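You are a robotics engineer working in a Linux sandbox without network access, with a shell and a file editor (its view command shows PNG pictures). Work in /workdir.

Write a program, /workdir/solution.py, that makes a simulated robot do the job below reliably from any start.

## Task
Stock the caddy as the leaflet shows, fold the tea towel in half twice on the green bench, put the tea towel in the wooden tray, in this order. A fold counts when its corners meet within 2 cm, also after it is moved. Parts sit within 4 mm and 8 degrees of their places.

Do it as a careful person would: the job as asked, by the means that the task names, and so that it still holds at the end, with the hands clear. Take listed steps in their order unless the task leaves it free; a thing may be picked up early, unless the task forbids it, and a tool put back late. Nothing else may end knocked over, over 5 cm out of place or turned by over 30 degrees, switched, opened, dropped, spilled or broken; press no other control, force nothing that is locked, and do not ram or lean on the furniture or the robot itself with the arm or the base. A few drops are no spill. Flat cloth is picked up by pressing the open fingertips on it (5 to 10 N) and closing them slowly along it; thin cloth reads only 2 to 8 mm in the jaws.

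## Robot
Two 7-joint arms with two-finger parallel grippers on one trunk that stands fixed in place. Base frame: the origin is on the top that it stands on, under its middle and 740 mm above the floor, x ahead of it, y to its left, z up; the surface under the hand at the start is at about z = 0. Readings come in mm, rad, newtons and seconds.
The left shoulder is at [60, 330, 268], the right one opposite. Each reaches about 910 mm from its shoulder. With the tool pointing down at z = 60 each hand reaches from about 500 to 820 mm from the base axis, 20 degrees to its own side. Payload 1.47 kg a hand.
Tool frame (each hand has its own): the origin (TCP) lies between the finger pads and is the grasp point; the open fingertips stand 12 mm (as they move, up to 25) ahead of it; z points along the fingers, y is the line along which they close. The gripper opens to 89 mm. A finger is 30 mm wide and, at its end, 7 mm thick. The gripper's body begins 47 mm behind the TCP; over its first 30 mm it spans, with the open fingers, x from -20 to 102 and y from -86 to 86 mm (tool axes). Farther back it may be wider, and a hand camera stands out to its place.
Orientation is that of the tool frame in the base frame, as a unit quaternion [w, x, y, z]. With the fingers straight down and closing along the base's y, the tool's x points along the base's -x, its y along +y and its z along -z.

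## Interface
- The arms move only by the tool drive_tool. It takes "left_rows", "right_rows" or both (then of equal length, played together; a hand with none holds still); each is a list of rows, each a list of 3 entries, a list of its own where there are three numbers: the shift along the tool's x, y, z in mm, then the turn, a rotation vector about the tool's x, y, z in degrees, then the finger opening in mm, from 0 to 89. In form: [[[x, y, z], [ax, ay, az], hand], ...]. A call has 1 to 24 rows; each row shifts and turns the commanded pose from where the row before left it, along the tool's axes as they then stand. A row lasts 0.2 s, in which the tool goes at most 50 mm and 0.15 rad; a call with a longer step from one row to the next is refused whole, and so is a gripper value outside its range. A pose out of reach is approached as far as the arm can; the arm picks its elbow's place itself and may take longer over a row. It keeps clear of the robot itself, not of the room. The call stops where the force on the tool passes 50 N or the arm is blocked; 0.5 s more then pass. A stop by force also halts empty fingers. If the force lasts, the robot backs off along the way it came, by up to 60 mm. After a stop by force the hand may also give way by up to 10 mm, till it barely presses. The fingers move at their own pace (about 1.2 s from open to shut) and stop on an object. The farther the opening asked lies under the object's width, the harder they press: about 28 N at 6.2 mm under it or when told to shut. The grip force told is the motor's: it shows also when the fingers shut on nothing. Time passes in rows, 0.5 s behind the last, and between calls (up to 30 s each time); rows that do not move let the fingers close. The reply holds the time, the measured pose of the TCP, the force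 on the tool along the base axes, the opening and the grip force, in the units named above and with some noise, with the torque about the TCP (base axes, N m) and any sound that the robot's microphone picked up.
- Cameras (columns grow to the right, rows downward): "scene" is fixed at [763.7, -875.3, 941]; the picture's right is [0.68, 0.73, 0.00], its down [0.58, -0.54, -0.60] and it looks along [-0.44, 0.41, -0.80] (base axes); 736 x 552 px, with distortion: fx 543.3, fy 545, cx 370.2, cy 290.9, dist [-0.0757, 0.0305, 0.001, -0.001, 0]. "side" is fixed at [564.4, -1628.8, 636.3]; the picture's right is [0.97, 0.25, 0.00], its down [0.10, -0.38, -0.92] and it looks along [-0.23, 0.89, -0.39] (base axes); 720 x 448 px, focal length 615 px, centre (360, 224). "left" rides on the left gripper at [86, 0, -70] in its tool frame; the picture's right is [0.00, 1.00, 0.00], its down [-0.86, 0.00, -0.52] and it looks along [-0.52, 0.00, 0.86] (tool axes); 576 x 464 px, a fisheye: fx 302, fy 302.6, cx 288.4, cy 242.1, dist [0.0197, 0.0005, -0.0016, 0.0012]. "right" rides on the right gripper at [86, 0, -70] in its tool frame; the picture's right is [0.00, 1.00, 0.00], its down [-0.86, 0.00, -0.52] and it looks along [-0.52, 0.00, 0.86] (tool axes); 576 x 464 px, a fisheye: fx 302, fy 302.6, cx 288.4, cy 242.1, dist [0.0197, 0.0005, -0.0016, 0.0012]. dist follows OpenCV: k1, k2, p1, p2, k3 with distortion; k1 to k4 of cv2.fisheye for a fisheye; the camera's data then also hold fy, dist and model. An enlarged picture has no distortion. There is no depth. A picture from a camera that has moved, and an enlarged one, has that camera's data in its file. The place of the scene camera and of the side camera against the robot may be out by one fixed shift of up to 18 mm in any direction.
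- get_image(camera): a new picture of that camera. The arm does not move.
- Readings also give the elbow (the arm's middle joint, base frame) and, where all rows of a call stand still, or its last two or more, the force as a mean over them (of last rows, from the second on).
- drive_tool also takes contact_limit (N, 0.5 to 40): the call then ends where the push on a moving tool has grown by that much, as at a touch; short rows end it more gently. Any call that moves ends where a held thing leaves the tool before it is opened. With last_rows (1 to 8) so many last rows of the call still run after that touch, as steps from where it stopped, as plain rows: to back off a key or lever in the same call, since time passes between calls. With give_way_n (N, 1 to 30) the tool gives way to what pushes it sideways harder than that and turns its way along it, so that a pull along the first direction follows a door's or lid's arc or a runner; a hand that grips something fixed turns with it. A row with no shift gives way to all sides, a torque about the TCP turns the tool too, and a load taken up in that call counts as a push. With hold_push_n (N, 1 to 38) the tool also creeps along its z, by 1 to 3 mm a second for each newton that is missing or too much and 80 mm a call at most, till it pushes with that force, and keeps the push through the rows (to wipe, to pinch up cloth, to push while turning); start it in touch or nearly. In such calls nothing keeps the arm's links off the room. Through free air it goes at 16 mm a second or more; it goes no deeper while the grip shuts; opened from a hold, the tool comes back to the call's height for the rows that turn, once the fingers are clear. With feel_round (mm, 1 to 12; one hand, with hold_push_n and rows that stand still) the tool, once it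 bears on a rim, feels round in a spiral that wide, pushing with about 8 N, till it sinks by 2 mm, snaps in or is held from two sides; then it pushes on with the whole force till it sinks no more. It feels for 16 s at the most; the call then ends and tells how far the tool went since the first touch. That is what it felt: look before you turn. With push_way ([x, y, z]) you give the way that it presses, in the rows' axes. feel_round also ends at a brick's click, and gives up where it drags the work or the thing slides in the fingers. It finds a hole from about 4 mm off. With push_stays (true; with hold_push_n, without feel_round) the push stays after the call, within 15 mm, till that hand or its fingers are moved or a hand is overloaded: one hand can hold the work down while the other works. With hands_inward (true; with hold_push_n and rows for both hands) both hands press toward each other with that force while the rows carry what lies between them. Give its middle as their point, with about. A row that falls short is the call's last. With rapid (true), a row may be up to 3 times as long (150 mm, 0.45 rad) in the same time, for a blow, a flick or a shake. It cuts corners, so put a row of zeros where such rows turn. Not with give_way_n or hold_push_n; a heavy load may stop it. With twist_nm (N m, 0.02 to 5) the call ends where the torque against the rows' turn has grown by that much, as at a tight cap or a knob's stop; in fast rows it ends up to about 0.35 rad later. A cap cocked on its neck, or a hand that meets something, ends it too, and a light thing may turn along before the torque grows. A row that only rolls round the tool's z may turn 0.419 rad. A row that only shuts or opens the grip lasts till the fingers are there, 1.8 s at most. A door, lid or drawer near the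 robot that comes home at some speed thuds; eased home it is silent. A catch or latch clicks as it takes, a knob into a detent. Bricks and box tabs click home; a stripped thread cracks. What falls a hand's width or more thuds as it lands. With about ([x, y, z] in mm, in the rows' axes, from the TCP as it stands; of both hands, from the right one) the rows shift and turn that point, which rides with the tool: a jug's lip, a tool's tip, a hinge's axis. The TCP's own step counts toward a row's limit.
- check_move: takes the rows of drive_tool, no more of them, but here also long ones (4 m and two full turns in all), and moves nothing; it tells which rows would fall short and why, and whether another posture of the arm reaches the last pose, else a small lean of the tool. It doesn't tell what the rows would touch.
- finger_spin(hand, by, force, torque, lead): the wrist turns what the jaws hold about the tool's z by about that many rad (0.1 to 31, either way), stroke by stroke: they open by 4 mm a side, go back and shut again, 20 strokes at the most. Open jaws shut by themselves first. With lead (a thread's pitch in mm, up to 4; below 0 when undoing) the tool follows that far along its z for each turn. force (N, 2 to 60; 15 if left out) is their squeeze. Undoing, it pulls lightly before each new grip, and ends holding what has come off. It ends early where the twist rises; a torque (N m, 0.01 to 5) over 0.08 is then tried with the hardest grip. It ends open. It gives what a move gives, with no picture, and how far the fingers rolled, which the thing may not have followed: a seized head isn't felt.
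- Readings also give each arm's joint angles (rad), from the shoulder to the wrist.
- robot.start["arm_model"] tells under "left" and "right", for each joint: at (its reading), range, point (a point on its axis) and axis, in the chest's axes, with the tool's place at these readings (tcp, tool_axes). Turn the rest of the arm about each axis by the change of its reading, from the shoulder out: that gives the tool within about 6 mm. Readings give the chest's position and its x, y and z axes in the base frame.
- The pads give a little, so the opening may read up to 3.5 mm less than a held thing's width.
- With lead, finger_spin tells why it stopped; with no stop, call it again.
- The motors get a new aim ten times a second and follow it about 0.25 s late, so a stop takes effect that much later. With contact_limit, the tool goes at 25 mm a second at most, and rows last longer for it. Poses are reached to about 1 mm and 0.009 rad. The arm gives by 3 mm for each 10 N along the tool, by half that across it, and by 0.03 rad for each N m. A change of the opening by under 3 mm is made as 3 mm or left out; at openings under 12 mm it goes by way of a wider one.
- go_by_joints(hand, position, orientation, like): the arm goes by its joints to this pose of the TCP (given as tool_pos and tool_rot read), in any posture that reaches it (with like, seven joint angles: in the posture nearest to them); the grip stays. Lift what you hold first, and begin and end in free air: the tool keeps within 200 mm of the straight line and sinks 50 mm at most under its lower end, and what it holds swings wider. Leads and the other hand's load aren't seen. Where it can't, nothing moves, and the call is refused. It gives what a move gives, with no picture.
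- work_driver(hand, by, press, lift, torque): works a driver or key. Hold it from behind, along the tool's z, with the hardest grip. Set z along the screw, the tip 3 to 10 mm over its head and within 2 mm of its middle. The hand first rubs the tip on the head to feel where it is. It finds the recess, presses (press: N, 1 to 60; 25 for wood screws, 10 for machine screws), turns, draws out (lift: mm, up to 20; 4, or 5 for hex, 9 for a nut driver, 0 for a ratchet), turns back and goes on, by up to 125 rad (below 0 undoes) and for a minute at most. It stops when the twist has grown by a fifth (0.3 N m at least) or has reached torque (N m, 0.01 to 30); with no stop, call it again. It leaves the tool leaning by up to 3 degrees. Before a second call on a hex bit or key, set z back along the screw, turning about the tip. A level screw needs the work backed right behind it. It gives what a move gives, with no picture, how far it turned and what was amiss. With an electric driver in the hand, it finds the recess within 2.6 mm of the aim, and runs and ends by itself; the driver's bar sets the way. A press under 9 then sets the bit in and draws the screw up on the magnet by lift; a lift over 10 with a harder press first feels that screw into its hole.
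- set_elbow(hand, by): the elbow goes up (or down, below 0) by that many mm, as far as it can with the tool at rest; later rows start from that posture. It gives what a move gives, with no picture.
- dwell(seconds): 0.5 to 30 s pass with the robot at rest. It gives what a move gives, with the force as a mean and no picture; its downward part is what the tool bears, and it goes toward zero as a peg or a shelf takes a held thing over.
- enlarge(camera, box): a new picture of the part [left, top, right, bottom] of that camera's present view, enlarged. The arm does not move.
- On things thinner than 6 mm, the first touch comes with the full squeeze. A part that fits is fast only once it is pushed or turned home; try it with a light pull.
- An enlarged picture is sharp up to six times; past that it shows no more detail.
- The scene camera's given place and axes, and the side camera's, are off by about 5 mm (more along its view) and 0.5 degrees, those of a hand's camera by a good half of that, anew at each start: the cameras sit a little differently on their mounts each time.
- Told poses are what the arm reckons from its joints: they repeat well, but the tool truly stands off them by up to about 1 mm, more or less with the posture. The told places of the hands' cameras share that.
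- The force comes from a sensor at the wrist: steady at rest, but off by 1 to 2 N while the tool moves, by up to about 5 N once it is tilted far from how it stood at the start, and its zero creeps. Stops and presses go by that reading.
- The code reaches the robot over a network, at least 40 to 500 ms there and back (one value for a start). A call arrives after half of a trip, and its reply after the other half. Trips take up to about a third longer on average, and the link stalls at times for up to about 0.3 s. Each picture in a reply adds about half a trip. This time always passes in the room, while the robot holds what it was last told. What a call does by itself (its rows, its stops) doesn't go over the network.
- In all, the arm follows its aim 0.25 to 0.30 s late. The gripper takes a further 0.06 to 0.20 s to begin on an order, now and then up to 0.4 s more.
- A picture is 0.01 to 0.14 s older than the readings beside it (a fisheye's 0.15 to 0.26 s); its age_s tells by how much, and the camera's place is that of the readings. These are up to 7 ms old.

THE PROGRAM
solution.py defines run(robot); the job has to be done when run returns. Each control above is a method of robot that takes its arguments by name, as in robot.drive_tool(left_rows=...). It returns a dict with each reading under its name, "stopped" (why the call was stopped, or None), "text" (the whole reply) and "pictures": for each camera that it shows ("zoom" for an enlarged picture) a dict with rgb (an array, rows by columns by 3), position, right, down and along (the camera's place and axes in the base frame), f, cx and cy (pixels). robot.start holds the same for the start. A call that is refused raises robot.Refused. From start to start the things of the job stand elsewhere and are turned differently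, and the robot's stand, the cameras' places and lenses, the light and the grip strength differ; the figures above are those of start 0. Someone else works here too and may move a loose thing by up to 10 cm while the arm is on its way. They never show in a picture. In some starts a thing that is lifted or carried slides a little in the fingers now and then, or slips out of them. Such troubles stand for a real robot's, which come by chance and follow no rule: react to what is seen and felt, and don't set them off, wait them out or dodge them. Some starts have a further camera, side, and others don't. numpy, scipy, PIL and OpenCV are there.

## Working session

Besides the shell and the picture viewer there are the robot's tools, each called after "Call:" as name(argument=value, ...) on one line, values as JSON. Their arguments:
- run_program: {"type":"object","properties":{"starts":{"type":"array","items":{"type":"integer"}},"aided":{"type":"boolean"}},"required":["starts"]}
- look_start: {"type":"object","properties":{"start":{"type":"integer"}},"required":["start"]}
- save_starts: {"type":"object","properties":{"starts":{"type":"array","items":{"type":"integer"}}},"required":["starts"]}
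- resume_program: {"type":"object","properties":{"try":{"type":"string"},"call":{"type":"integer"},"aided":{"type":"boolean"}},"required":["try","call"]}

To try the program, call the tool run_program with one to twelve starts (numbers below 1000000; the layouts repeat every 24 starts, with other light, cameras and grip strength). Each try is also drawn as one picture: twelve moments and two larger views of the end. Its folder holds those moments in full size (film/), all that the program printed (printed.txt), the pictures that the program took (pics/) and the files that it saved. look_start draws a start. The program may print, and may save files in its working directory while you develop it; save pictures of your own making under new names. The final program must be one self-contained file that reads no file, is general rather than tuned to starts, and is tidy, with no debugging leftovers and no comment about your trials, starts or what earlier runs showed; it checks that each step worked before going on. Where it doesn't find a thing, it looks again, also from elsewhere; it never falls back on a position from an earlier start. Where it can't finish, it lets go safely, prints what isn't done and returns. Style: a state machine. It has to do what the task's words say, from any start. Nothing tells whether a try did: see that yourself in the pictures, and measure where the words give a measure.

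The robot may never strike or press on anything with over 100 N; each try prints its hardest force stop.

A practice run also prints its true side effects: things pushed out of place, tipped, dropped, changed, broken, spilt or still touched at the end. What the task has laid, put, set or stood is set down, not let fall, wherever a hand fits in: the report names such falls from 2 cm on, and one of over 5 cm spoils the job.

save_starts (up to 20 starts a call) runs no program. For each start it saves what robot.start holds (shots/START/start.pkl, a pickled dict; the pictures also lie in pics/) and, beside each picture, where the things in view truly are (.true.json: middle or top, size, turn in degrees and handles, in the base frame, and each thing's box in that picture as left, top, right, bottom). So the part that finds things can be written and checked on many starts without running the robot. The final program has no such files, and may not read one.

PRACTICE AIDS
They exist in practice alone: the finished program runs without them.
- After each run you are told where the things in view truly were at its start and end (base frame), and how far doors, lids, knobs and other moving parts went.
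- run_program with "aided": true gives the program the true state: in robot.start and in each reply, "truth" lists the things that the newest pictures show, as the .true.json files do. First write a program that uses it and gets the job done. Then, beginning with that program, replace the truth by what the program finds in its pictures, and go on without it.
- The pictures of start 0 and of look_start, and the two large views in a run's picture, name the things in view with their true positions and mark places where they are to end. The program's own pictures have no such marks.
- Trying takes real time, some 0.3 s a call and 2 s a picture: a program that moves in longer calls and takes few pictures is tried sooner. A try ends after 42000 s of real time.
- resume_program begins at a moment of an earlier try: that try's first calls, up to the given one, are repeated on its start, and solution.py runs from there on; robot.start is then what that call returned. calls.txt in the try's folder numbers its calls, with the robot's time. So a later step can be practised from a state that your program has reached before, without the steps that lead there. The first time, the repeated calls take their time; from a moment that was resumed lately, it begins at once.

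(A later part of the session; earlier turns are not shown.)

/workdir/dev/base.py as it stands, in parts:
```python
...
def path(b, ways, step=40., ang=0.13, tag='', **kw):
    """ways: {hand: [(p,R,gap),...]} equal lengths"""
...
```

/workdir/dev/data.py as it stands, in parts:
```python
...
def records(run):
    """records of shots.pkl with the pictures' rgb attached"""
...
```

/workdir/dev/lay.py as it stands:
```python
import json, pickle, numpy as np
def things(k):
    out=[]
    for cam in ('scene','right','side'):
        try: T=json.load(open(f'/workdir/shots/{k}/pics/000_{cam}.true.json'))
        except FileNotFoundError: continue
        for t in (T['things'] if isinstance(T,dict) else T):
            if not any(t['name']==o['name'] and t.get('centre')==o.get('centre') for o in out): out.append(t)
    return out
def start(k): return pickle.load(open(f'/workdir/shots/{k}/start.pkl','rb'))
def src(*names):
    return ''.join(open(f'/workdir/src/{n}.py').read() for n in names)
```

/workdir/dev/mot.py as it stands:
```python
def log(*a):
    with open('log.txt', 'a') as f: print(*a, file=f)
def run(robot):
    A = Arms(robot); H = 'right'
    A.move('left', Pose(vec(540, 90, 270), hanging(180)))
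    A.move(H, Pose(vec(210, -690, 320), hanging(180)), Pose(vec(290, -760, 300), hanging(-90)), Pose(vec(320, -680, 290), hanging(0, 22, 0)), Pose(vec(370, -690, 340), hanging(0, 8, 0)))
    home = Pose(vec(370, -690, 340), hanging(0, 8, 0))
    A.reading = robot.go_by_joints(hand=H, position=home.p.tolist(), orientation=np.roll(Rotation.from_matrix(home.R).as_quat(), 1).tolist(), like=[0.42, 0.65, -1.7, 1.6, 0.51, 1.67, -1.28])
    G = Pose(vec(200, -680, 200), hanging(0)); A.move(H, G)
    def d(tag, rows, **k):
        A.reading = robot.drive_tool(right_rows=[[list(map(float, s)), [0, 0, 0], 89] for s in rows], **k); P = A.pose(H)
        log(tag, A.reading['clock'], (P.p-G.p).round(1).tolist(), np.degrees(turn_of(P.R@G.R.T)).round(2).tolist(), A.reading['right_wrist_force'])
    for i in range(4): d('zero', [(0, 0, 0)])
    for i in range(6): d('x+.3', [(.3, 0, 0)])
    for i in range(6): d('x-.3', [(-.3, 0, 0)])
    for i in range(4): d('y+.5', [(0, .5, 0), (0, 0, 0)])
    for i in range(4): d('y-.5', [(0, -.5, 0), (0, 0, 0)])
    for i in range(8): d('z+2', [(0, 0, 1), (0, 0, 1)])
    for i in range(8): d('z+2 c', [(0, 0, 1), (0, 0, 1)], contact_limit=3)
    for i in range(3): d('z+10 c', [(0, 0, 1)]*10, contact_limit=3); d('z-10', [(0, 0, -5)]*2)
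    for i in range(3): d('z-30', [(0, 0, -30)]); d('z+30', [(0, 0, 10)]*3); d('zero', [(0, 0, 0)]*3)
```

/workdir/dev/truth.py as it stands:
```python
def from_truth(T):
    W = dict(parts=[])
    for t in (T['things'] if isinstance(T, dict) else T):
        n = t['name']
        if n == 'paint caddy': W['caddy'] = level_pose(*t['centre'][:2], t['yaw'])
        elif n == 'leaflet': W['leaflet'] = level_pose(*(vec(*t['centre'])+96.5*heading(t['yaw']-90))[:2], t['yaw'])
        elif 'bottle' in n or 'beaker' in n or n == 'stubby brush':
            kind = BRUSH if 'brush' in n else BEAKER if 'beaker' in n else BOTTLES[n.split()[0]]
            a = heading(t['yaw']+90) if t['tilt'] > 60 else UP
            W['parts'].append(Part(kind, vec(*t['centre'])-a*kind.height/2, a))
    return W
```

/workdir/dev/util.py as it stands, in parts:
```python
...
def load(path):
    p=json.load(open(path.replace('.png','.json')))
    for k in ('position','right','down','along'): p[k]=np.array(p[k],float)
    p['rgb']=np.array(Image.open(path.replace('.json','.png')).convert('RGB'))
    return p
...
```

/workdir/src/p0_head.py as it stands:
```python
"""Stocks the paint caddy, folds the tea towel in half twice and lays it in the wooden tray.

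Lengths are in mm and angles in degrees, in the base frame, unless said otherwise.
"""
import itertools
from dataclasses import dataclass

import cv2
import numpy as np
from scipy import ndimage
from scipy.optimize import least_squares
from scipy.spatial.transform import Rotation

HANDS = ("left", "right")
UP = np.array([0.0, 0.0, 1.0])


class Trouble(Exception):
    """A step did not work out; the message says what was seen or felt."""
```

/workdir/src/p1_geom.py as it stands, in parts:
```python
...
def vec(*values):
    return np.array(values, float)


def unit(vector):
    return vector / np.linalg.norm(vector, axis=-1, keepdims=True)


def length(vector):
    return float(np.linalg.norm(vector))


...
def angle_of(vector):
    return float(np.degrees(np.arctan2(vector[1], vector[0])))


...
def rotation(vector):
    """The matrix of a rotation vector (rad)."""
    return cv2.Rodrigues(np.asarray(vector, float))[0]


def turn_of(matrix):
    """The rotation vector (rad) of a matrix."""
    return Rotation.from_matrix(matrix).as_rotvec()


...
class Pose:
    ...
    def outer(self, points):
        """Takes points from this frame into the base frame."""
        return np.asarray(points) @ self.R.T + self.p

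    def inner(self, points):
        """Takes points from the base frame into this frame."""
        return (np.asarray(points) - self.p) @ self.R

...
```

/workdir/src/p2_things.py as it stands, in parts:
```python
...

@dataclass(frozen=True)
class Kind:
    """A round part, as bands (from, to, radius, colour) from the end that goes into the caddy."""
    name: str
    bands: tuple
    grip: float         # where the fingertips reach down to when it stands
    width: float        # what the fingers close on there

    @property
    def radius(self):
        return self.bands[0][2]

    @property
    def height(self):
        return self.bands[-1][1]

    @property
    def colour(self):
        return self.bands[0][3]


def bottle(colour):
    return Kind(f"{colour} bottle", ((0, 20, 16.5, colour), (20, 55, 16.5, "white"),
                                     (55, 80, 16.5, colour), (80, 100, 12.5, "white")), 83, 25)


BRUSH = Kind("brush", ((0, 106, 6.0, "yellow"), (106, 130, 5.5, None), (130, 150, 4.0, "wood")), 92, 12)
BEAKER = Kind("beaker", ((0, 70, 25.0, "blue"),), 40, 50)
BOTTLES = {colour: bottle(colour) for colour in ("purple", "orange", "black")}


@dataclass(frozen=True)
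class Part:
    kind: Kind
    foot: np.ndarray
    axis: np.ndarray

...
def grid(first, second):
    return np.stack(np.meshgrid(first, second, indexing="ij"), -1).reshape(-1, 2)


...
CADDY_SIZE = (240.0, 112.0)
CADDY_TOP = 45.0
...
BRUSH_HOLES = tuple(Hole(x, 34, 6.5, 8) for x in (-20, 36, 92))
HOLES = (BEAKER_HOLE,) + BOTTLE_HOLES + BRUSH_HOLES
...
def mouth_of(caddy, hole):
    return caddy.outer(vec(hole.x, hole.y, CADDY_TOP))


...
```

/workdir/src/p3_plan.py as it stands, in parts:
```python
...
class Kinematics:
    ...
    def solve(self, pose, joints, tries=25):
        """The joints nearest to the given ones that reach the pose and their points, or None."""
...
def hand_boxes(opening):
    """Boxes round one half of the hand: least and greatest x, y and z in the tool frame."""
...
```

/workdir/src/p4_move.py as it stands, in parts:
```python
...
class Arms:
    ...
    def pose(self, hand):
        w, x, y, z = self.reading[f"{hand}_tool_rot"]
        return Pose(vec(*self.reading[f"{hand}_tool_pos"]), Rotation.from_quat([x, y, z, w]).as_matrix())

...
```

```bash
cd /workdir
cat > src/p5_pic.py <<'E'
# ------------------------------------------------------------------------------------ pictures

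# Logarithms of red over green, blue over green and brightness, counted from the bench's green:
# their means and their spreads.
COLOURS = {
    "green": ((0.0, 0.0, -0.1), (0.06, 0.06, 0.6)),
    "white": ((0.25, 0.10, 0.2), (0.08, 0.08, 0.4)),
    "black": ((0.15, 0.05, -1.1), (0.14, 0.16, 0.4)),
    "wood": ((0.51, -0.18, 0.15), (0.09, 0.12, 0.35)),
    "dark wood": ((0.55, -0.19, -0.9), (0.12, 0.14, 0.5)),
    "yellow": ((0.41, -0.85, 0.3), (0.10, 0.35, 0.4)),
    "orange": ((0.88, -0.70, 0.3), (0.18, 0.35, 0.5)),
    "red": ((1.0, 0.13, 0.2), (0.25, 0.12, 0.5)),
    "purple": ((0.58, 0.79, -0.1), (0.18, 0.25, 0.6)),
    "blue": ((-0.35, 0.40, -0.1), (0.28, 0.16, 0.7))}
NO_SHIFT = Pose(np.zeros(3), np.eye(3))


class Picture:
    """A picture and its camera; mount is the camera's true pose within its told one."""

    def __init__(self, data, mount=NO_SHIFT, covers=()):
        self.data, self.covers = data, covers
        self.rgb = cv2.GaussianBlur(data["rgb"].astype(np.float32), (0, 0), 0.6)
        told = Pose(vec(*data["position"]), np.column_stack([data["right"], data["down"], data["along"]]))
        self.camera = Pose(told.outer(mount.p), told.R @ mount.R)
        self.focal, self.centre = vec(data["f"], data.get("fy", data["f"])), vec(data["cx"], data["cy"])

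    def project(self, points):
        x, y, z = np.moveaxis(self.camera.inner(points), -1, 0)
        model, k = self.data.get("model"), self.data.get("dist")
        if model == "fisheye":
            radius = np.maximum(np.hypot(x, y), 1e-9)
            angle = np.minimum(np.arctan2(radius, z), 1.5)
            scale = angle * np.polyval([*k[::-1], 1], angle ** 2) / radius
            x, y = x * scale, y * scale
        else:
            x, y = x / np.maximum(z, 1), y / np.maximum(z, 1)
            if model:
                square = np.minimum(x * x + y * y, 2)
                scale = np.polyval([k[4], k[1], k[0], 1], square)
                x, y = (x * scale + 2 * k[2] * x * y + k[3] * (square + 2 * x * x),
                        y * scale + k[2] * (square + 2 * y * y) + 2 * k[3] * x * y)
        return np.stack([x, y], -1) * self.focal + self.centre

    def cells(self, points):
        """The row and the column at which points show, or of the border where they lie outside."""
        pixels = np.clip(self.project(points) + 0.5, 0, vec(*self.rgb.shape[1::-1]) - 1).astype(int)
        return pixels[..., 1], pixels[..., 0]

    @cached_property
    def clear(self):
        """Where the picture shows the room: not its border, its dark corners or what covers it."""
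        mask = np.zeros(self.rgb.shape[:2], np.uint8)
        mask[3:-3, 3:-3] = 1
        if self.data.get("model") == "fisheye":
            rows, columns = np.indices(mask.shape)
            mask[np.hypot(columns - self.centre[0], rows - self.centre[1]) > 1.05 * self.focal[0]] = 0
        for points in self.covers:
            cv2.fillConvexPoly(mask, cv2.convexHull(self.project(points).clip(-9e3, 9e3).astype(np.int32)), 0)
        return mask.astype(bool)

    @cached_property
    def likeness(self):
        """For each pixel and each of the COLOURS, how sure it is to have that colour."""
        red, green, blue = np.moveaxis(np.log(self.rgb + 8), -1, 0)
        traits = np.dstack([red - green, blue - green, np.maximum(red, np.maximum(green, blue))])
        bench = traits[(traits[..., 0] < -0.1) & (traits[..., 1] < -0.1) & (green > 4)]
        traits -= np.median(bench, 0) if len(bench) > 2000 else (-0.19, -0.26, 5.0)
        odds = np.dstack([(1 + (((traits - mean) / spread) ** 2).sum(2) / 8) ** -6 for mean, spread in COLOURS.values()])
        return (odds / (odds.sum(2, keepdims=True) + 2e-3)).astype(np.float32)

    def edges(self, points, tangents, reach):
        """The picture's edges within reach (mm) of these points.

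        Gives a pixel on each edge, the edge's normal in the picture, and whether there is one.
        """
        pixels = self.project(points)
        along = unit(self.project(points + 0.2 * tangents) - pixels + 1e-9)
        normals = along[:, ::-1] * (1, -1)
        span = np.maximum(reach * self.focal[0] / np.linalg.norm(points - self.camera.p, axis=1), 1.5)
        offsets = np.arange(-int(span.max()) - 4, int(span.max()) + 5.0)
        lines = pixels[:, None] + offsets[:, None] * normals[:, None]
        profiles = np.mean([cv2.remap(self.rgb, (lines + shift * along[:, None]).astype(np.float32), None,
                                      cv2.INTER_LINEAR, borderMode=cv2.BORDER_REPLICATE) for shift in (-2, 0, 2)], 0)
        slopes = np.linalg.norm(ndimage.gaussian_filter1d(profiles, 0.9, axis=1, order=1), axis=2)
        before, at, after = slopes[:, :-2], slopes[:, 1:-1], slopes[:, 2:]
        places = offsets[1:-1] + 0.5 * (after - before) / np.maximum(2 * at - before - after, 1e-6)
        strength = at / (profiles.mean((1, 2))[:, None] + 40)
        peaks = (at >= before) & (at > after) & (strength > 0.025) & (np.abs(places) < span[:, None])
        merit = peaks * np.minimum(strength, 0.2) ** 0.5 * np.exp(-np.minimum((places / span[:, None]) ** 2, 9))
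        best = np.take_along_axis(places * peaks, merit.argmax(1)[:, None], 1)
        return pixels + best * normals, normals, peaks.any(1)


def fit_edges(pictures, outline, spreads, reaches):
    """Fits values, which start at zero, so that an outline lies on the pictures' edges.

    outline(values, picture) gives points, their tangents and which of them face the camera.
    Returns the values and the share of the outline that lies on edges.
    """
    spreads = np.asarray(spreads, float)
    values, support = np.zeros(len(spreads)), 0.0
    for reach in reaches:
        errors, slopes, slack, expected = [np.zeros(0)], [np.zeros((0, len(values)))], [np.zeros(0)], 1
        for picture in pictures:
            points, tangents, facing = outline(values, picture)
            used = np.flatnonzero(facing & picture.clear[picture.cells(points)])
            if not len(used):
                continue
            expected += len(used)
            pixels, normals, found = picture.edges(points[used], tangents[used], reach)
            scale = np.linalg.norm(points[used] - picture.camera.p, axis=1) / picture.focal[0]
            noise = np.hypot(0.12, 0.6 * scale)
            misses = np.array([((picture.project(outline(values + step, picture)[0][used]) - pixels) * normals).sum(1)
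                               for step in np.vstack([0 * values, 0.01 * np.diag(spreads)])]) * scale / noise
            errors.append(misses[0, found])
            slopes.append((misses[1:] - misses[0]).T[found] / 0.01)
            slack.append(np.maximum(1.0, 0.25 * reach / noise[found]))
        errors, slopes, slack = np.concatenate(errors), np.vstack(slopes), np.concatenate(slack)
        change = np.zeros(len(values))
        for _ in range(6):
            weights = (1 + ((errors + slopes @ change) / slack) ** 2 / 2) ** -2 / slack ** 2
            change = -np.linalg.solve((slopes.T * weights) @ slopes + np.eye(len(values)),
                                      (slopes.T * weights) @ errors + values / spreads)
        values = values + change * spreads
        support = (np.abs(errors + slopes @ change) < 2).sum() / expected
    return values, support


def match(pictures, patches, places, axes):
    """How well coloured patches agree with the pictures, at each of many poses of their frame.

    A patch is (colours, points, normals). Each patch has to agree; what can't be seen counts little.
    """
    scores = np.ones(len(places))
    for colours, points, normals in patches:
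        points = points @ axes.transpose(0, 2, 1) + places[:, None]
        normals = np.broadcast_to(normals, points.shape[1:]) @ axes.transpose(0, 2, 1)
        channels = [list(COLOURS).index(colour) for colour in colours]
        agreed, weight = 0.0, 0.0
        for picture in pictures:
            cells = picture.cells(points)
            seen = np.clip(3 * (unit(picture.camera.p - points) * normals).sum(2) - 0.5, 0, 1) * picture.clear[cells]
            agreed += (seen * sum(picture.likeness[(*cells, channel)] for channel in channels)).mean(1)
            weight += seen.mean(1)
        scores *= (agreed + 0.005) / (weight + 0.02)
    return scores ** (1 / len(patches))


E
python3 - <<'E'
import re
s=open('/workdir/src/p0_head.py').read().replace("from dataclasses import dataclass\n","from dataclasses import dataclass\nfrom functools import cached_property\n").replace("from scipy.optimize import least_squares\n","")
open('/workdir/src/p0_head.py','w').write(s)
E
cat > dev/vis.py <<'E'
import sys, time; sys.path.insert(0,'/workdir/dev')
from lay import *; from data import *
exec(''.join(open(f).read() for f in sorted(glob.glob('/workdir/src/p[0-6]*.py')))); exec(open('/workdir/dev/truth.py').read())
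from PIL import ImageDraw
def tool(r,h='right'):
    w,x,y,z=r['reading'][h+'_tool_rot']; return Pose(vec(*r['reading'][h+'_tool_pos']),Rotation.from_quat([x,y,z,w]).as_matrix())
def pics(r,mount=NO_SHIFT,h='right'):
    return [Picture(rgb(p),mount,hand_covers(tool(r,h),r['reading'][h+'_finger_gap'])) for p in r['pics']]
PAL=np.array([(0,160,0),(255,255,255),(20,20,20),(200,140,80),(110,60,20),(255,230,0),(255,120,0),(220,0,40),(150,0,220),(0,130,255)],float)
def classes(P):
    L=P.likeness; im=L@PAL[:L.shape[2]]+(1-L.sum(2,keepdims=True))*vec(128,128,128); im[~P.clear]*=.5; return im.astype(np.uint8)
def draw(P,*outs,s=1):
    im=P.data['rgb'].copy(); im[~P.clear]=im[~P.clear]//2+60; im=Image.fromarray(im).resize((im.shape[1]*s,im.shape[0]*s),Image.BICUBIC); d=ImageDraw.Draw(im)
    for o,c in zip(outs,['red','cyan','yellow','magenta','lime','white','blue']*9):
        pts=o[0][o[2]] if isinstance(o,tuple) else o
        for u,v in (P.project(pts)+.5)*s: d.ellipse((u-1.2,v-1.2,u+.8,v+.8),fill=c)
    return np.array(im)
def sheet(ims,cols,out='/workdir/tmp/a.png',S=1):
    h=max(i.shape[0] for i in ims); w=max(i.shape[1] for i in ims); M=np.zeros((h*-(-len(ims)//cols),w*cols,3),np.uint8)
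    for n,i in enumerate(ims): M[n//cols*h:n//cols*h+i.shape[0],n%cols*w:n%cols*w+i.shape[1]]=i
    Image.fromarray(M).resize((int(M.shape[1]*S),int(M.shape[0]*S)),Image.LANCZOS).save(out)
E
cat > src/p6_find.py <<'E'
def hand_covers(pose, opening):
    """Points round the fingers and the body of a hand, which hide things from its camera."""
    lattice = np.array(list(itertools.product(np.linspace(0, 1, 5), repeat=3)))
    return [pose.outer((low + lattice * (high - low)) * (1, side, 1))
            for low, high in hand_boxes(opening)[:5] for side in (-1, 1)]
E
cat > tmp/v1.py <<'E'
exec(open('/workdir/dev/vis.py').read())
ims=[]
for k,n in ((1,3),(9,0),(16,1),(20,5),(13,-2),(5,-6)):
    R=records(RUNS[k]); P=pics(R[n])[0]; ims+=[draw(P),classes(P)]
sheet(ims,4,S=.85)
E
python3 tmp/v1.py
```

```text
(no output)
```

View /workdir/tmp/a.png

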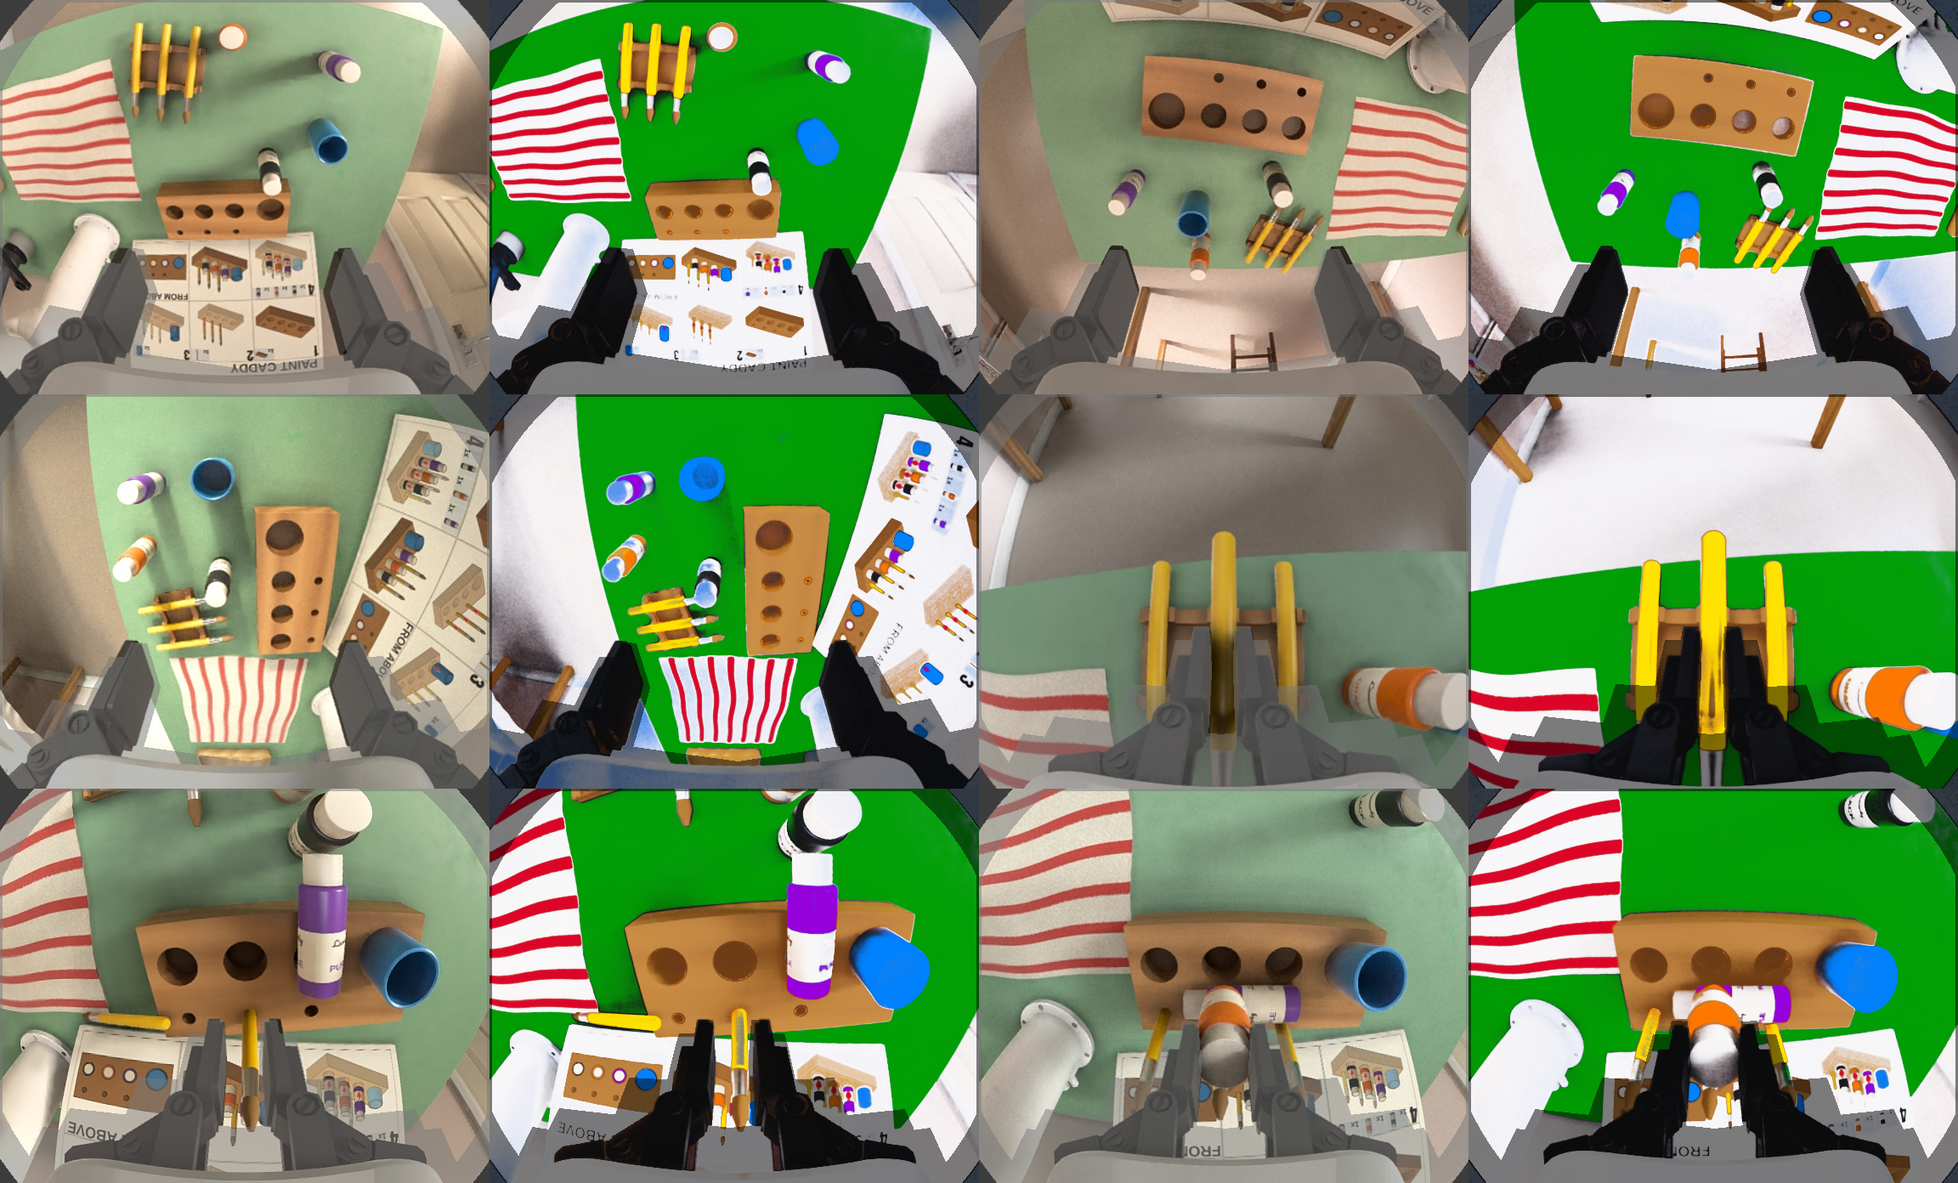

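```bash
cd /workdir && python3 - <<'E'
s=open('src/p5_pic.py').read()
s=s.replace('"white": ((0.25, 0.10, 0.2), (0.08, 0.08, 0.4))','"white": ((0.24, 0.14, 0.2), (0.08, 0.11, 0.45))').replace('"blue": ((-0.35, 0.40, -0.1), (0.28, 0.16, 0.7))','"blue": ((-0.4, 0.42, -0.1), (0.24, 0.16, 0.7))')
s+='''def hand_covers(pose, opening):
    """Points round the fingers and the body of a hand, which hide things from its camera."""
    boxes = hand_boxes(opening)[:5]
    boxes[3, 0, 1] = opening / 2
    lattice = np.array(list(itertools.product(np.linspace(0, 1, 5), repeat=3)))
    return [pose.outer((low + lattice * (high - low)) * (1, side, 1)) for low, high in boxes for side in (-1, 1)]


def yawed(angles):
    return Rotation.from_rotvec(np.outer(np.radians(angles), UP)).as_matrix()


def search(pictures, patches, postures, step, turn):
    """Where on the bench these patches match best, as (pose, score).

    A posture is the pose of the patches' frame when the thing has its middle over the origin. The
    thing is tried in each, wherever its first patch's colour shows, at steps in mm and degrees.
    """
    spots = np.pad(grid(np.arange(-200, 700, step), np.arange(-1100, 500, step)), ((0, 0), (0, 1)))
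    channels = [list(COLOURS).index(colour) for colour in patches[0][0]]
    marks = [ndimage.maximum_filter(picture.likeness[..., channels].sum(2) * picture.clear, 15) > 0.7
             for picture in pictures]
    trials = []
    for number, posture in enumerate(postures):
        key = spots + UP * posture.outer(patches[0][1])[:, 2].mean()
        votes = sum(np.where(picture.clear[cells], 2 * mark[cells] - 1.0, 0)
                    for picture, mark, cells in zip(pictures, marks, [picture.cells(key) for picture in pictures]))
        angles = np.arange(0, 360, turn) if posture.p[:2].any() or turn < 10 else [0]
        trials += [(*spot[:2], angle, number) for spot in spots[votes > 0] for angle in angles]
    shifts, turns = np.array([posture.p for posture in postures]), np.array([posture.R for posture in postures])

    def poses(trials):
        spin, numbers = yawed(trials[:, 2]), trials[:, 3].astype(int)
        return np.einsum("nij,nj->ni", spin, shifts[numbers]) + trials[:, :3] * (1, 1, 0), spin @ turns[numbers]

    def scores(trials):
        return np.concatenate([match(pictures, patches, *poses(part))
                               for part in np.array_split(trials, len(trials) // 2000 + 1)])

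    trials, dice = np.array(trials + [(0, 0, 0, 0)], float), np.random.default_rng(0)
    seeds = trials[np.argsort(-scores(trials))[:16]]
    for scale in (1, 1, 0.5, 0.5, 0.25):
        trials = seeds[:, None] + scale * dice.normal(size=(len(seeds), 30, 4)) * (step, step, turn / 2, 0)
        trials[:, 0] = seeds
        marks = scores(trials.reshape(-1, 4)).reshape(len(seeds), -1)
        seeds = trials[np.arange(len(seeds)), marks.argmax(1)]
    places, axes = poses(seeds[[marks.max(1).argmax()]])
    return Pose(places[0], axes[0]), marks.max()


'''
open('src/p5_pic.py','w').write(s)
E
cat > src/p6_find.py <<'E'
# --------------------------------------------------------------------------------- finding things

def circle(count):
    angles = np.linspace(0, 2 * np.pi, count, endpoint=False)
    return np.column_stack([np.cos(angles), np.sin(angles), np.zeros(count)])


def raised(points, height):
    return np.column_stack([points, np.full(len(points), height)])


def joined(pieces):
    """Pieces of an outline, each as (points, tangents, facing), as one."""
    return [np.concatenate([np.broadcast_to(piece[i], piece[0].shape[:1 if i == 2 else 2]) for piece in pieces])
            for i in range(3)]


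def straight(start, end, count, facing=True):
    return start + np.outer(np.linspace(0.06, 0.94, count), end - start), unit(end - start), facing


def nudged(pose, values):
    """The pose shifted by the first three values and turned by the rest (degrees)."""
    return Pose(pose.p + values[:3], rotation(np.radians(values[3:6])) @ pose.R)


def caddy_patches(free_holes):
    top = grid(np.linspace(-0.48, 0.48, 13), (-0.45, 0.07, 0.45)) * CADDY_SIZE
    patches = [(("wood",), raised(top, CADDY_TOP), UP)]
    for holes in (set(free_holes) - set(BRUSH_HOLES), set(free_holes) & set(BRUSH_HOLES)):
        if holes:
            spots = [(hole.x, hole.y, CADDY_TOP) + 0.5 * hole.radius * circle(4) for hole in holes]
            patches.append((("dark wood",), np.vstack(spots), UP))
    return patches


def caddy_outline(caddy, eye, holes):
    corners = caddy.outer(raised(np.array([(1, 1), (-1, 1), (-1, -1), (1, -1)]) * CADDY_SIZE / 2, 0))
    pieces = []
    for start, end in zip(corners, np.roll(corners, -1, 0)):
        outward = unit(np.cross(end - start, UP)) @ (eye - start)
        pieces += [straight(start + CADDY_TOP * UP, end + CADDY_TOP * UP, 20, not -10 < outward < 25),
                   straight(start, end, 10, outward > 25)]
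    for hole in holes:
        ring = circle(28) @ caddy.R.T
        pieces.append((mouth_of(caddy, hole) + hole.radius * ring, np.cross(UP, ring), True))
    return joined(pieces)


def fit_caddy(pictures, caddy, holes, reaches, spreads=(10, 10, 0.5, 0.01, 0.01, 4)):
    values, support = fit_edges(pictures, lambda values, picture: caddy_outline(
        nudged(caddy, values), picture.camera.p, holes), spreads, reaches)
    return nudged(caddy, values), support


def find_caddy(pictures, free_holes):
    caddy, score = search(pictures, caddy_patches(free_holes), [NO_SHIFT], 12, 6)
    return caddy, score


def calibrate(pictures, caddy):
    """Fits a hand camera's mount, and the caddy, to pictures taken from different sides."""
    def outline(values, picture):
        points, tangents, facing = caddy_outline(nudged(caddy, values), picture.camera.p, HOLES)
        return picture.camera.outer(nudged(NO_SHIFT, values[6:]).inner(picture.camera.inner(points))), tangents, facing

    values, support = fit_edges(pictures, outline, (10, 10, 0.01, 0.01, 0.01, 4, 3, 3, 3, 0.3, 0.3, 0.3),
                                (12, 8, 5, 3, 2, 1.5))
    return nudged(caddy, values), nudged(NO_SHIFT, values[6:]), support
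E
cat > tmp/v2.py <<'E'
exec(open('/workdir/dev/vis.py').read())
ims=[]; C={}
for k in sorted(RUNS):
    R=records(RUNS[k]); W=from_truth(things(k)); V=[pics(r) for r in R[:3]]; t=time.time()
    c,s=find_caddy([v[0] for v in V],HOLES); t1=time.time()-t
    c2,m,sup=calibrate([v[1] for v in V]+[v[0] for v in V],c); C[k]=(c2.p,c2.R,m.p,m.R)
    V=[pics(r,m) for r in R[:4]]
    print(k,round(s,2),(c.p-W['caddy'].p).round(1),'->',(c2.p-W['caddy'].p).round(1),round(angle_of(c2.R[:,0])-angle_of(W['caddy'].R[:,0]),1),'mount',m.p.round(1),np.degrees(turn_of(m.R)).round(2),round(sup,2),'t %.1f %.1f'%(t1,time.time()-t),
      [(fit_caddy(v,c2,HOLES,(2,1.5),(10,10,5,.01,.01,4))[0].p-c2.p).round(1).tolist() for v in V])
    if k in(1,16): ims+=[draw(v[1],caddy_outline(c2,v[1].camera.p,HOLES)) for v in V[:3]]
pickle.dump(C,open('/workdir/tmp/cal.pkl','wb'))
sheet(ims,3)
E
python3 tmp/v2.py
```

```text
1 0.6 [ 2.6 -1.9  0. ] -> [ 0.4 -0.1 -0. ] -0.3 mount [ 6.1  0.4 -0.6] [-0.11 -0.05  0.25] 0.95 t 1.0 1.4 [[0.0, -0.0, -0.1], [-0.3, 0.4, -0.5], [0.2, 0.0, 0.1], [0.0, 1.4, -0.9]]Traceback (most recent call last):
  File "/workdir/tmp/v2.py", line 10, in <module>
    if k in(1,16): ims+=[draw(v[1],caddy_outline(c2,v[1].camera.p,HOLES)) for v in V[:3]]
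                         ~~~~^^^^^^^^^^^^^^^^^^^^^^^^^^^^^^^^^^^^^^^^^^^^
  File "<string>", line 16, in draw
  File "<string>", line 560, in project
  File "<string>", line 98, in inner
ValueError: setting an array element with a sequence. The requested array has an inhomogeneous shape after 2 dimensions. The detected shape was (3, 316) + inhomogeneous part.
```

```bash
cd /workdir && sed -i 's/isinstance(o,tuple)/isinstance(o,(tuple,list))/' dev/vis.py && python3 tmp/v2.py
```

```text
1 0.6 [ 2.6 -1.9  0. ] -> [ 0.4 -0.1 -0. ] -0.3 mount [ 6.1  0.4 -0.6] [-0.11 -0.05  0.25] 0.95 t 1.0 1.4 [[0.0, -0.0, -0.1], [-0.3, 0.4, -0.5], [0.2, 0.0, 0.1], [0.0, 1.4, -0.9]]
4 0.7 [ 2.6 -1.5  0. ] -> [ 0.4 -0.5 -0. ] 0.3 mount [-0.9  2.6 -3.8] [ 0.08  0.19 -0.15] 0.99 t 1.0 1.3 [[-0.0, -0.0, -0.1], [-0.1, 0.1, -0.1], [0.0, -0.0, 0.0], [-0.3, 0.8, -1.2]]
5 0.77 [ 1.6 -2.6  0. ] -> [ 0.1  0.3 -0. ] -0.0 mount [-0.2 -2.6 -5.9] [-0.35 -0.01  0.02] 0.97 t 0.9 1.3 [[0.0, 0.0, -0.1], [-0.1, 0.1, -0.1], [0.0, 0.0, 0.0], [0.3, 0.6, -0.5]]
6 0.71 [-0.6  0.3  0. ] -> [ 0.8 -0.9 -0. ] -0.8 mount [4.  1.5 0.6] [ 0.24 -0.67  0.29] 0.97 t 0.9 1.3 [[-0.0, -0.1, -0.1], [-0.5, 0.7, -0.7], [0.1, -0.1, -0.0], [0.3, 1.8, -0.9]]
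7 0.7 [ 0.6 -4.9  0. ] -> [-0.4 -0.5  0. ] -0.5 mount [-1.3  2.5 -6.4] [ 0.3   0.14 -0.17] 0.97 t 0.9 1.2 [[0.0, 0.1, -0.3], [0.1, -0.1, 0.1], [0.1, -0.0, 0.2], [0.6, 0.7, -0.6]]
9 0.71 [-0.6  0.2  0. ] -> [-0.8  0.5 -0. ] 0.0 mount [-1.5  2.4 -0. ] [ 0.13 -0.03 -0.39] 0.98 t 1.0 1.4 [[0.0, -0.1, -0.2], [-0.1, 0.1, -0.0], [-0.1, -0.0, -0.1], [-0.6, 0.8, -1.6]]
10 0.79 [1.2 1.9 0. ] -> [-0.1  0.8 -0. ] 0.4 mount [ 2.8  2.2 -0.4] [ 0.49 -0.13  0.23] 0.98 t 1.0 1.3 [[-0.0, -0.0, -0.0], [-0.3, 0.5, -0.5], [0.0, -0.0, 0.0], [-0.1, 1.0, -0.6]]
13 0.69 [ 0.6 -1.7  0. ] -> [-0.5 -1.3 -0. ] -0.0 mount [0.9 1.4 3.4] [-0.19 -0.16  0.17] 0.98 t 1.0 1.4 [[0.0, -0.0, -0.1], [-0.2, 0.3, -0.4], [0.1, 0.0, 0.0], [1.0, 0.3, -0.3]]
15 0.74 [-0.3 -2.5  0. ] -> [-0.1 -1.6 -0. ] 0.0 mount [ 1.7 -3.7  2.2] [-0.22  0.06  0.08] 0.98 t 1.0 1.4 [[0.0, -0.1, -0.2], [-0.3, 0.4, -0.6], [0.3, -0.1, 0.2], [-0.9, 0.3, -0.8]]
16 0.64 [ 1.5 -2.1  0. ] -> [ 0.3 -0.4 -0. ] 0.2 mount [ 2.1  1.6 -0.9] [0.04 0.13 0.19] 0.97 t 1.0 1.4 [[0.0, -0.0, -0.1], [-0.1, 0.2, -0.2], [0.1, -0.1, 0.1], [0.1, 0.5, -0.6]]
19 0.78 [-1.5 -1.3  0. ] -> [-0.5 -0.6 -0. ] 0.1 mount [-0.6  1.3  3. ] [ 0.   -0.15  0.15] 0.98 t 1.0 1.4 [[0.0, -0.0, -0.0], [-0.1, 0.1, -0.1], [0.0, 0.0, 0.0], [0.1, 0.6, -0.7]]
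20 0.73 [-0.8 -1.4  0. ] -> [-0.1 -0.3 -0. ] -0.7 mount [1.2 1.1 5.8] [-0.08 -0.19  0.06] 0.97 t 1.0 1.3 [[0.0, -0.0, -0.1], [-0.0, 0.0, 0.0], [-0.0, 0.0, 0.0], [1.0, 1.6, -1.2]]
```

View /workdir/tmp/a.png

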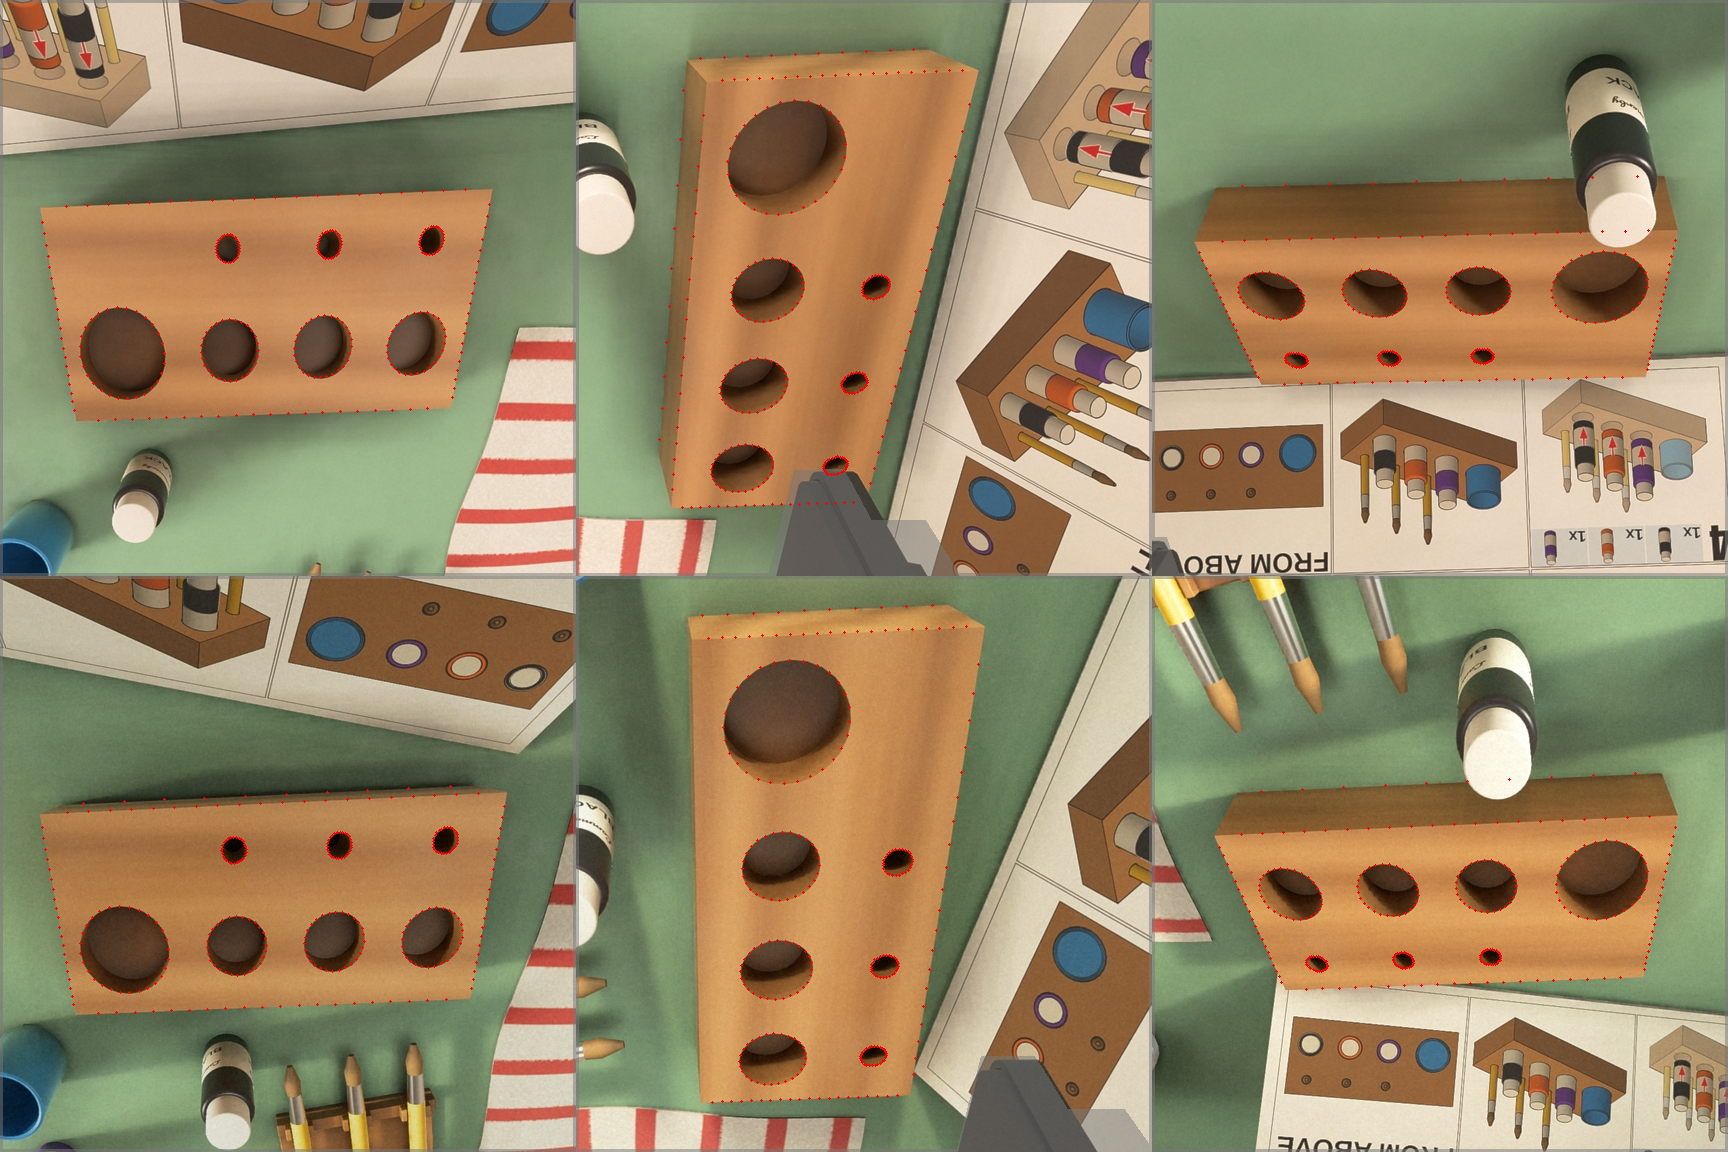

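```bash
cd /workdir && python3 - <<'E'
s=open('src/p2_things.py').read()
a=s.index('@dataclass(frozen=True)\nclass Kind'); b=s.index('@dataclass(frozen=True)\nclass Part')
s=s[:a]+'''@dataclass(frozen=True)
class Kind:
    """A round part, measured from its foot: the end that goes into the caddy."""
    name: str
    bands: tuple        # (from, to, radius, colour)
    seams: tuple        # (where, radius) of lines round it
    ends: tuple         # (where, radius, rounding) of its ends
    mouth: float        # the radius of the opening in its top, if it has one
    grip: float         # where the fingertips reach down to when it stands
    width: float        # what the fingers close on there

    @property
    def radius(self):
        return self.bands[0][2]

    @property
    def height(self):
        return self.bands[-1][1]

    @property
    def colour(self):
        return self.bands[0][3]


def bottle(colour):
    bands = ((0, 20, 16.5, colour), (20, 55, 16.5, "white"), (55, 80, 16.5, colour), (80, 100, 12.5, "white"))
    return Kind(f"{colour} bottle", bands, ((20, 16.5), (55, 16.5), (80, 12.5)), ((0, 16.5, 1), (100, 12.5, 1)), 0, 83, 25)


BRUSH = Kind("brush", ((0, 106, 6.0, "yellow"), (106, 130, 5.0, None), (130, 150, 3.0, "wood")),
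             ((106, 6.0), (130, 4.5)), ((0, 6.0, 1.5),), 0, 92, 12)
BEAKER = Kind("beaker", ((0, 70, 25.0, "blue"),), (), ((0, 25.0, 1), (70, 25.0, 1)), 22, 40, 50)
BOTTLES = {colour: bottle(colour) for colour in ("purple", "orange", "black")}


'''+s[b:]
open('src/p2_things.py','w').write(s)
E
cat >> src/p6_find.py <<'E'


def part_outline(part, eye):
    kind, axis = part.kind, part.axis
    outward = eye - part.foot - ((eye - part.foot) @ axis) * axis
    front, distance = unit(outward + 1e-9), length(outward)
    side = np.cross(axis, front)
    ring = circle(40) @ np.array([front, side, axis])
    tangents, pieces = np.cross(axis, ring), []
    for start, end, radius, colour in kind.bands:
        cosine = min(radius / distance, 1)
        for sign in (-1, 1):
            offset = radius * (cosine * front + sign * np.sqrt(1 - cosine ** 2) * side)
            pieces.append(straight(part.at(start + 1) + offset, part.at(end - 3) + offset, int((end - start) / 3),
                                   cosine < 0.6 and colour not in (None, "wood")))
    for where, radius in kind.seams:
        points = part.at(where) + radius * ring
        pieces.append((points, tangents, (ring * unit(eye - points)).sum(1) > 0.15))
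    for where, radius, rounding in kind.ends:
        sign = 1 if where else -1
        cores = part.at(where - sign * rounding) + (radius - rounding) * ring
        normals = unit(np.cross(tangents, eye - cores))
        normals *= np.sign(normals @ axis * sign)[:, None]
        pieces.append((cores + rounding * normals, tangents, (normals * ring).sum(1) > 0))
    top = part.at(kind.height)
    pieces.append((top + kind.mouth * ring, tangents, kind.mouth > 0 and unit(eye - top) @ axis > 0.3))
    return joined(pieces)


def fit_part(pictures, part, reaches, shift, rise, tilt, veer):
    """Fits a part to the pictures' edges; the spreads are level and upright, in mm and degrees."""
    def moved(values):
        axis = rotation(np.radians(values[3:])) @ part.axis
        return Part(part.kind, part.middle + values[:3] - axis * part.kind.height / 2, axis)

    values, support = fit_edges(pictures, lambda values, picture: part_outline(moved(values), picture.camera.p),
                                (shift, shift, rise, tilt, tilt, veer), reaches)
    return moved(values), support
E
cat >> dev/vis.py <<'E'
CAL=pickle.load(open('/workdir/tmp/cal.pkl','rb')) if os.path.exists('/workdir/tmp/cal.pkl') else {}
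def mount(k): return Pose(*CAL[k][2:])
def kind_of(n): return BRUSH if n=='brush' else BEAKER if n=='beaker' else BOTTLES[n.split()[0]]
E
cat > tmp/v3.py <<'E'
exec(open('/workdir/dev/vis.py').read())
from dataclasses import replace
import collections
O=collections.defaultdict(list); ims={}
def vary(K,v):
    if K is BRUSH: return replace(K,bands=((0,106+v[0],6+v[5],'yellow'),)+K.bands[1:],seams=((106+v[0],6+v[1]),(130+v[2],4.5+v[3])),ends=((0,6+v[5],1.5+v[4]),))
    if K is BEAKER: return replace(K,bands=((0,70+v[0],25+v[1],'blue'),),ends=((0,25+v[1],1+v[2]),(70+v[0],25+v[1],1+v[3])),mouth=22+v[4])
    c=K.colour; return replace(K,bands=((0,20,16.5+v[7],c),(20,55,16.5+v[8],'white'),(55,80,16.5+v[7],c),(80,100,12.5+v[3],'white')),seams=((20+v[0],16.5+v[8]),(55+v[1],16.5+v[8]),(80+v[2],12.5+v[3])),ends=((0,16.5+v[7],1+v[4]),(100+v[5],12.5+v[3],1+v[6])))
for k in sorted(RUNS):
    R=records(RUNS[k]); c=Pose(*CAL[k][:2])
    for r in R:
        if r['tag']!='pre': continue
        K=kind_of(r['kind']); p=Part(K,r['foot'],r['axis']); V=pics(r,mount(k))
        q,s=fit_part(V[1:],p,(5,3,2,1,.7),5,.3,.1,3)
        if s<.5: print('bad',k,K.name,s); continue
        def out(v,P): return part_outline(Part(vary(K,v[3:]),q.foot+v[:3],q.axis),P.camera.p)
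        v,s2=fit_edges(V[1:],lambda v,P:[x[:len(x)] for x in out(v,P)],[2,2,.02]+[1.5]*9,(3,2,1,.7)) if K is not BRUSH and K is not BEAKER else (None,0)
        if v is None:
            def vary2(v):
                K2=vary(K,v); return replace(K2,bands=tuple((a[0],a[1])+b[2:] for a,b in zip(K.bands,K2.bands)))
            v,s2=fit_edges(V[1:],lambda v,P:part_outline(Part(vary2(v[3:]),q.foot+v[:3],q.axis),P.camera.p),[2,2,.02]+[1.5]*9,(3,2,1,.7))
        O[K.name].append(np.r_[q.middle-p.middle,v[3:],s,s2]); ims[K.name]=draw(V[1],part_outline(q,V[1].camera.p))
for n,v in O.items(): print(n,len(v),'\n ',np.median(v,0).round(2),'\n ',np.std(v,0).round(2))
sheet(list(ims.values()),3)
E
python3 tmp/v3.py
```

```text
bad 4 black bottle 0.4927536231884058
bad 6 purple bottle 0.4927536231884058
bad 6 black bottle 0.4927536231884058
brush 34 
  [ 0.66 -0.85 -0.12 -0.35 -0.11 -0.93  0.    2.08 -0.05  0.    0.    0.
  0.7   0.99] 
  [1.04 1.18 0.33 0.42 0.11 0.69 0.2  0.29 0.05 0.   0.   0.   0.1  0.05]
beaker 12 
  [-0.43 -0.72  0.01 -0.25  0.06  1.08 -0.61 -0.06  0.    0.    0.    0.
  0.91  0.96] 
  [0.71 1.2  0.37 0.54 0.05 0.17 0.4  0.05 0.   0.   0.   0.   0.02 0.02]
purple bottle 10 
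  [ 0.4  -0.67  0.37 -3.48 -2.46  2.16  0.35  2.52  1.27 -0.66 -0.04  0.17
  0.54  0.96] 
  [0.4  0.78 0.1  0.11 0.15 0.23 0.03 0.31 0.24 0.12 0.04 0.03 0.01 0.01]
orange bottle 9 
  [ 0.41 -0.89  0.38 -3.53 -2.46  2.13  0.37  2.65  1.31 -0.67  0.    0.21
  0.54  0.99] 
  [0.41 0.8  0.08 0.12 0.15 0.22 0.02 0.23 0.22 0.11 0.03 0.03 0.03 0.  ]
black bottle 6 
  [ 0.58 -0.79  0.23 -3.45 -2.38  2.15  0.36  2.32  1.37 -0.57 -0.06  0.2
  0.53  0.93] 
  [0.47 0.62 0.16 2.2  0.74 0.76 0.04 0.72 0.56 0.31 0.03 0.02 0.01 0.02]
```

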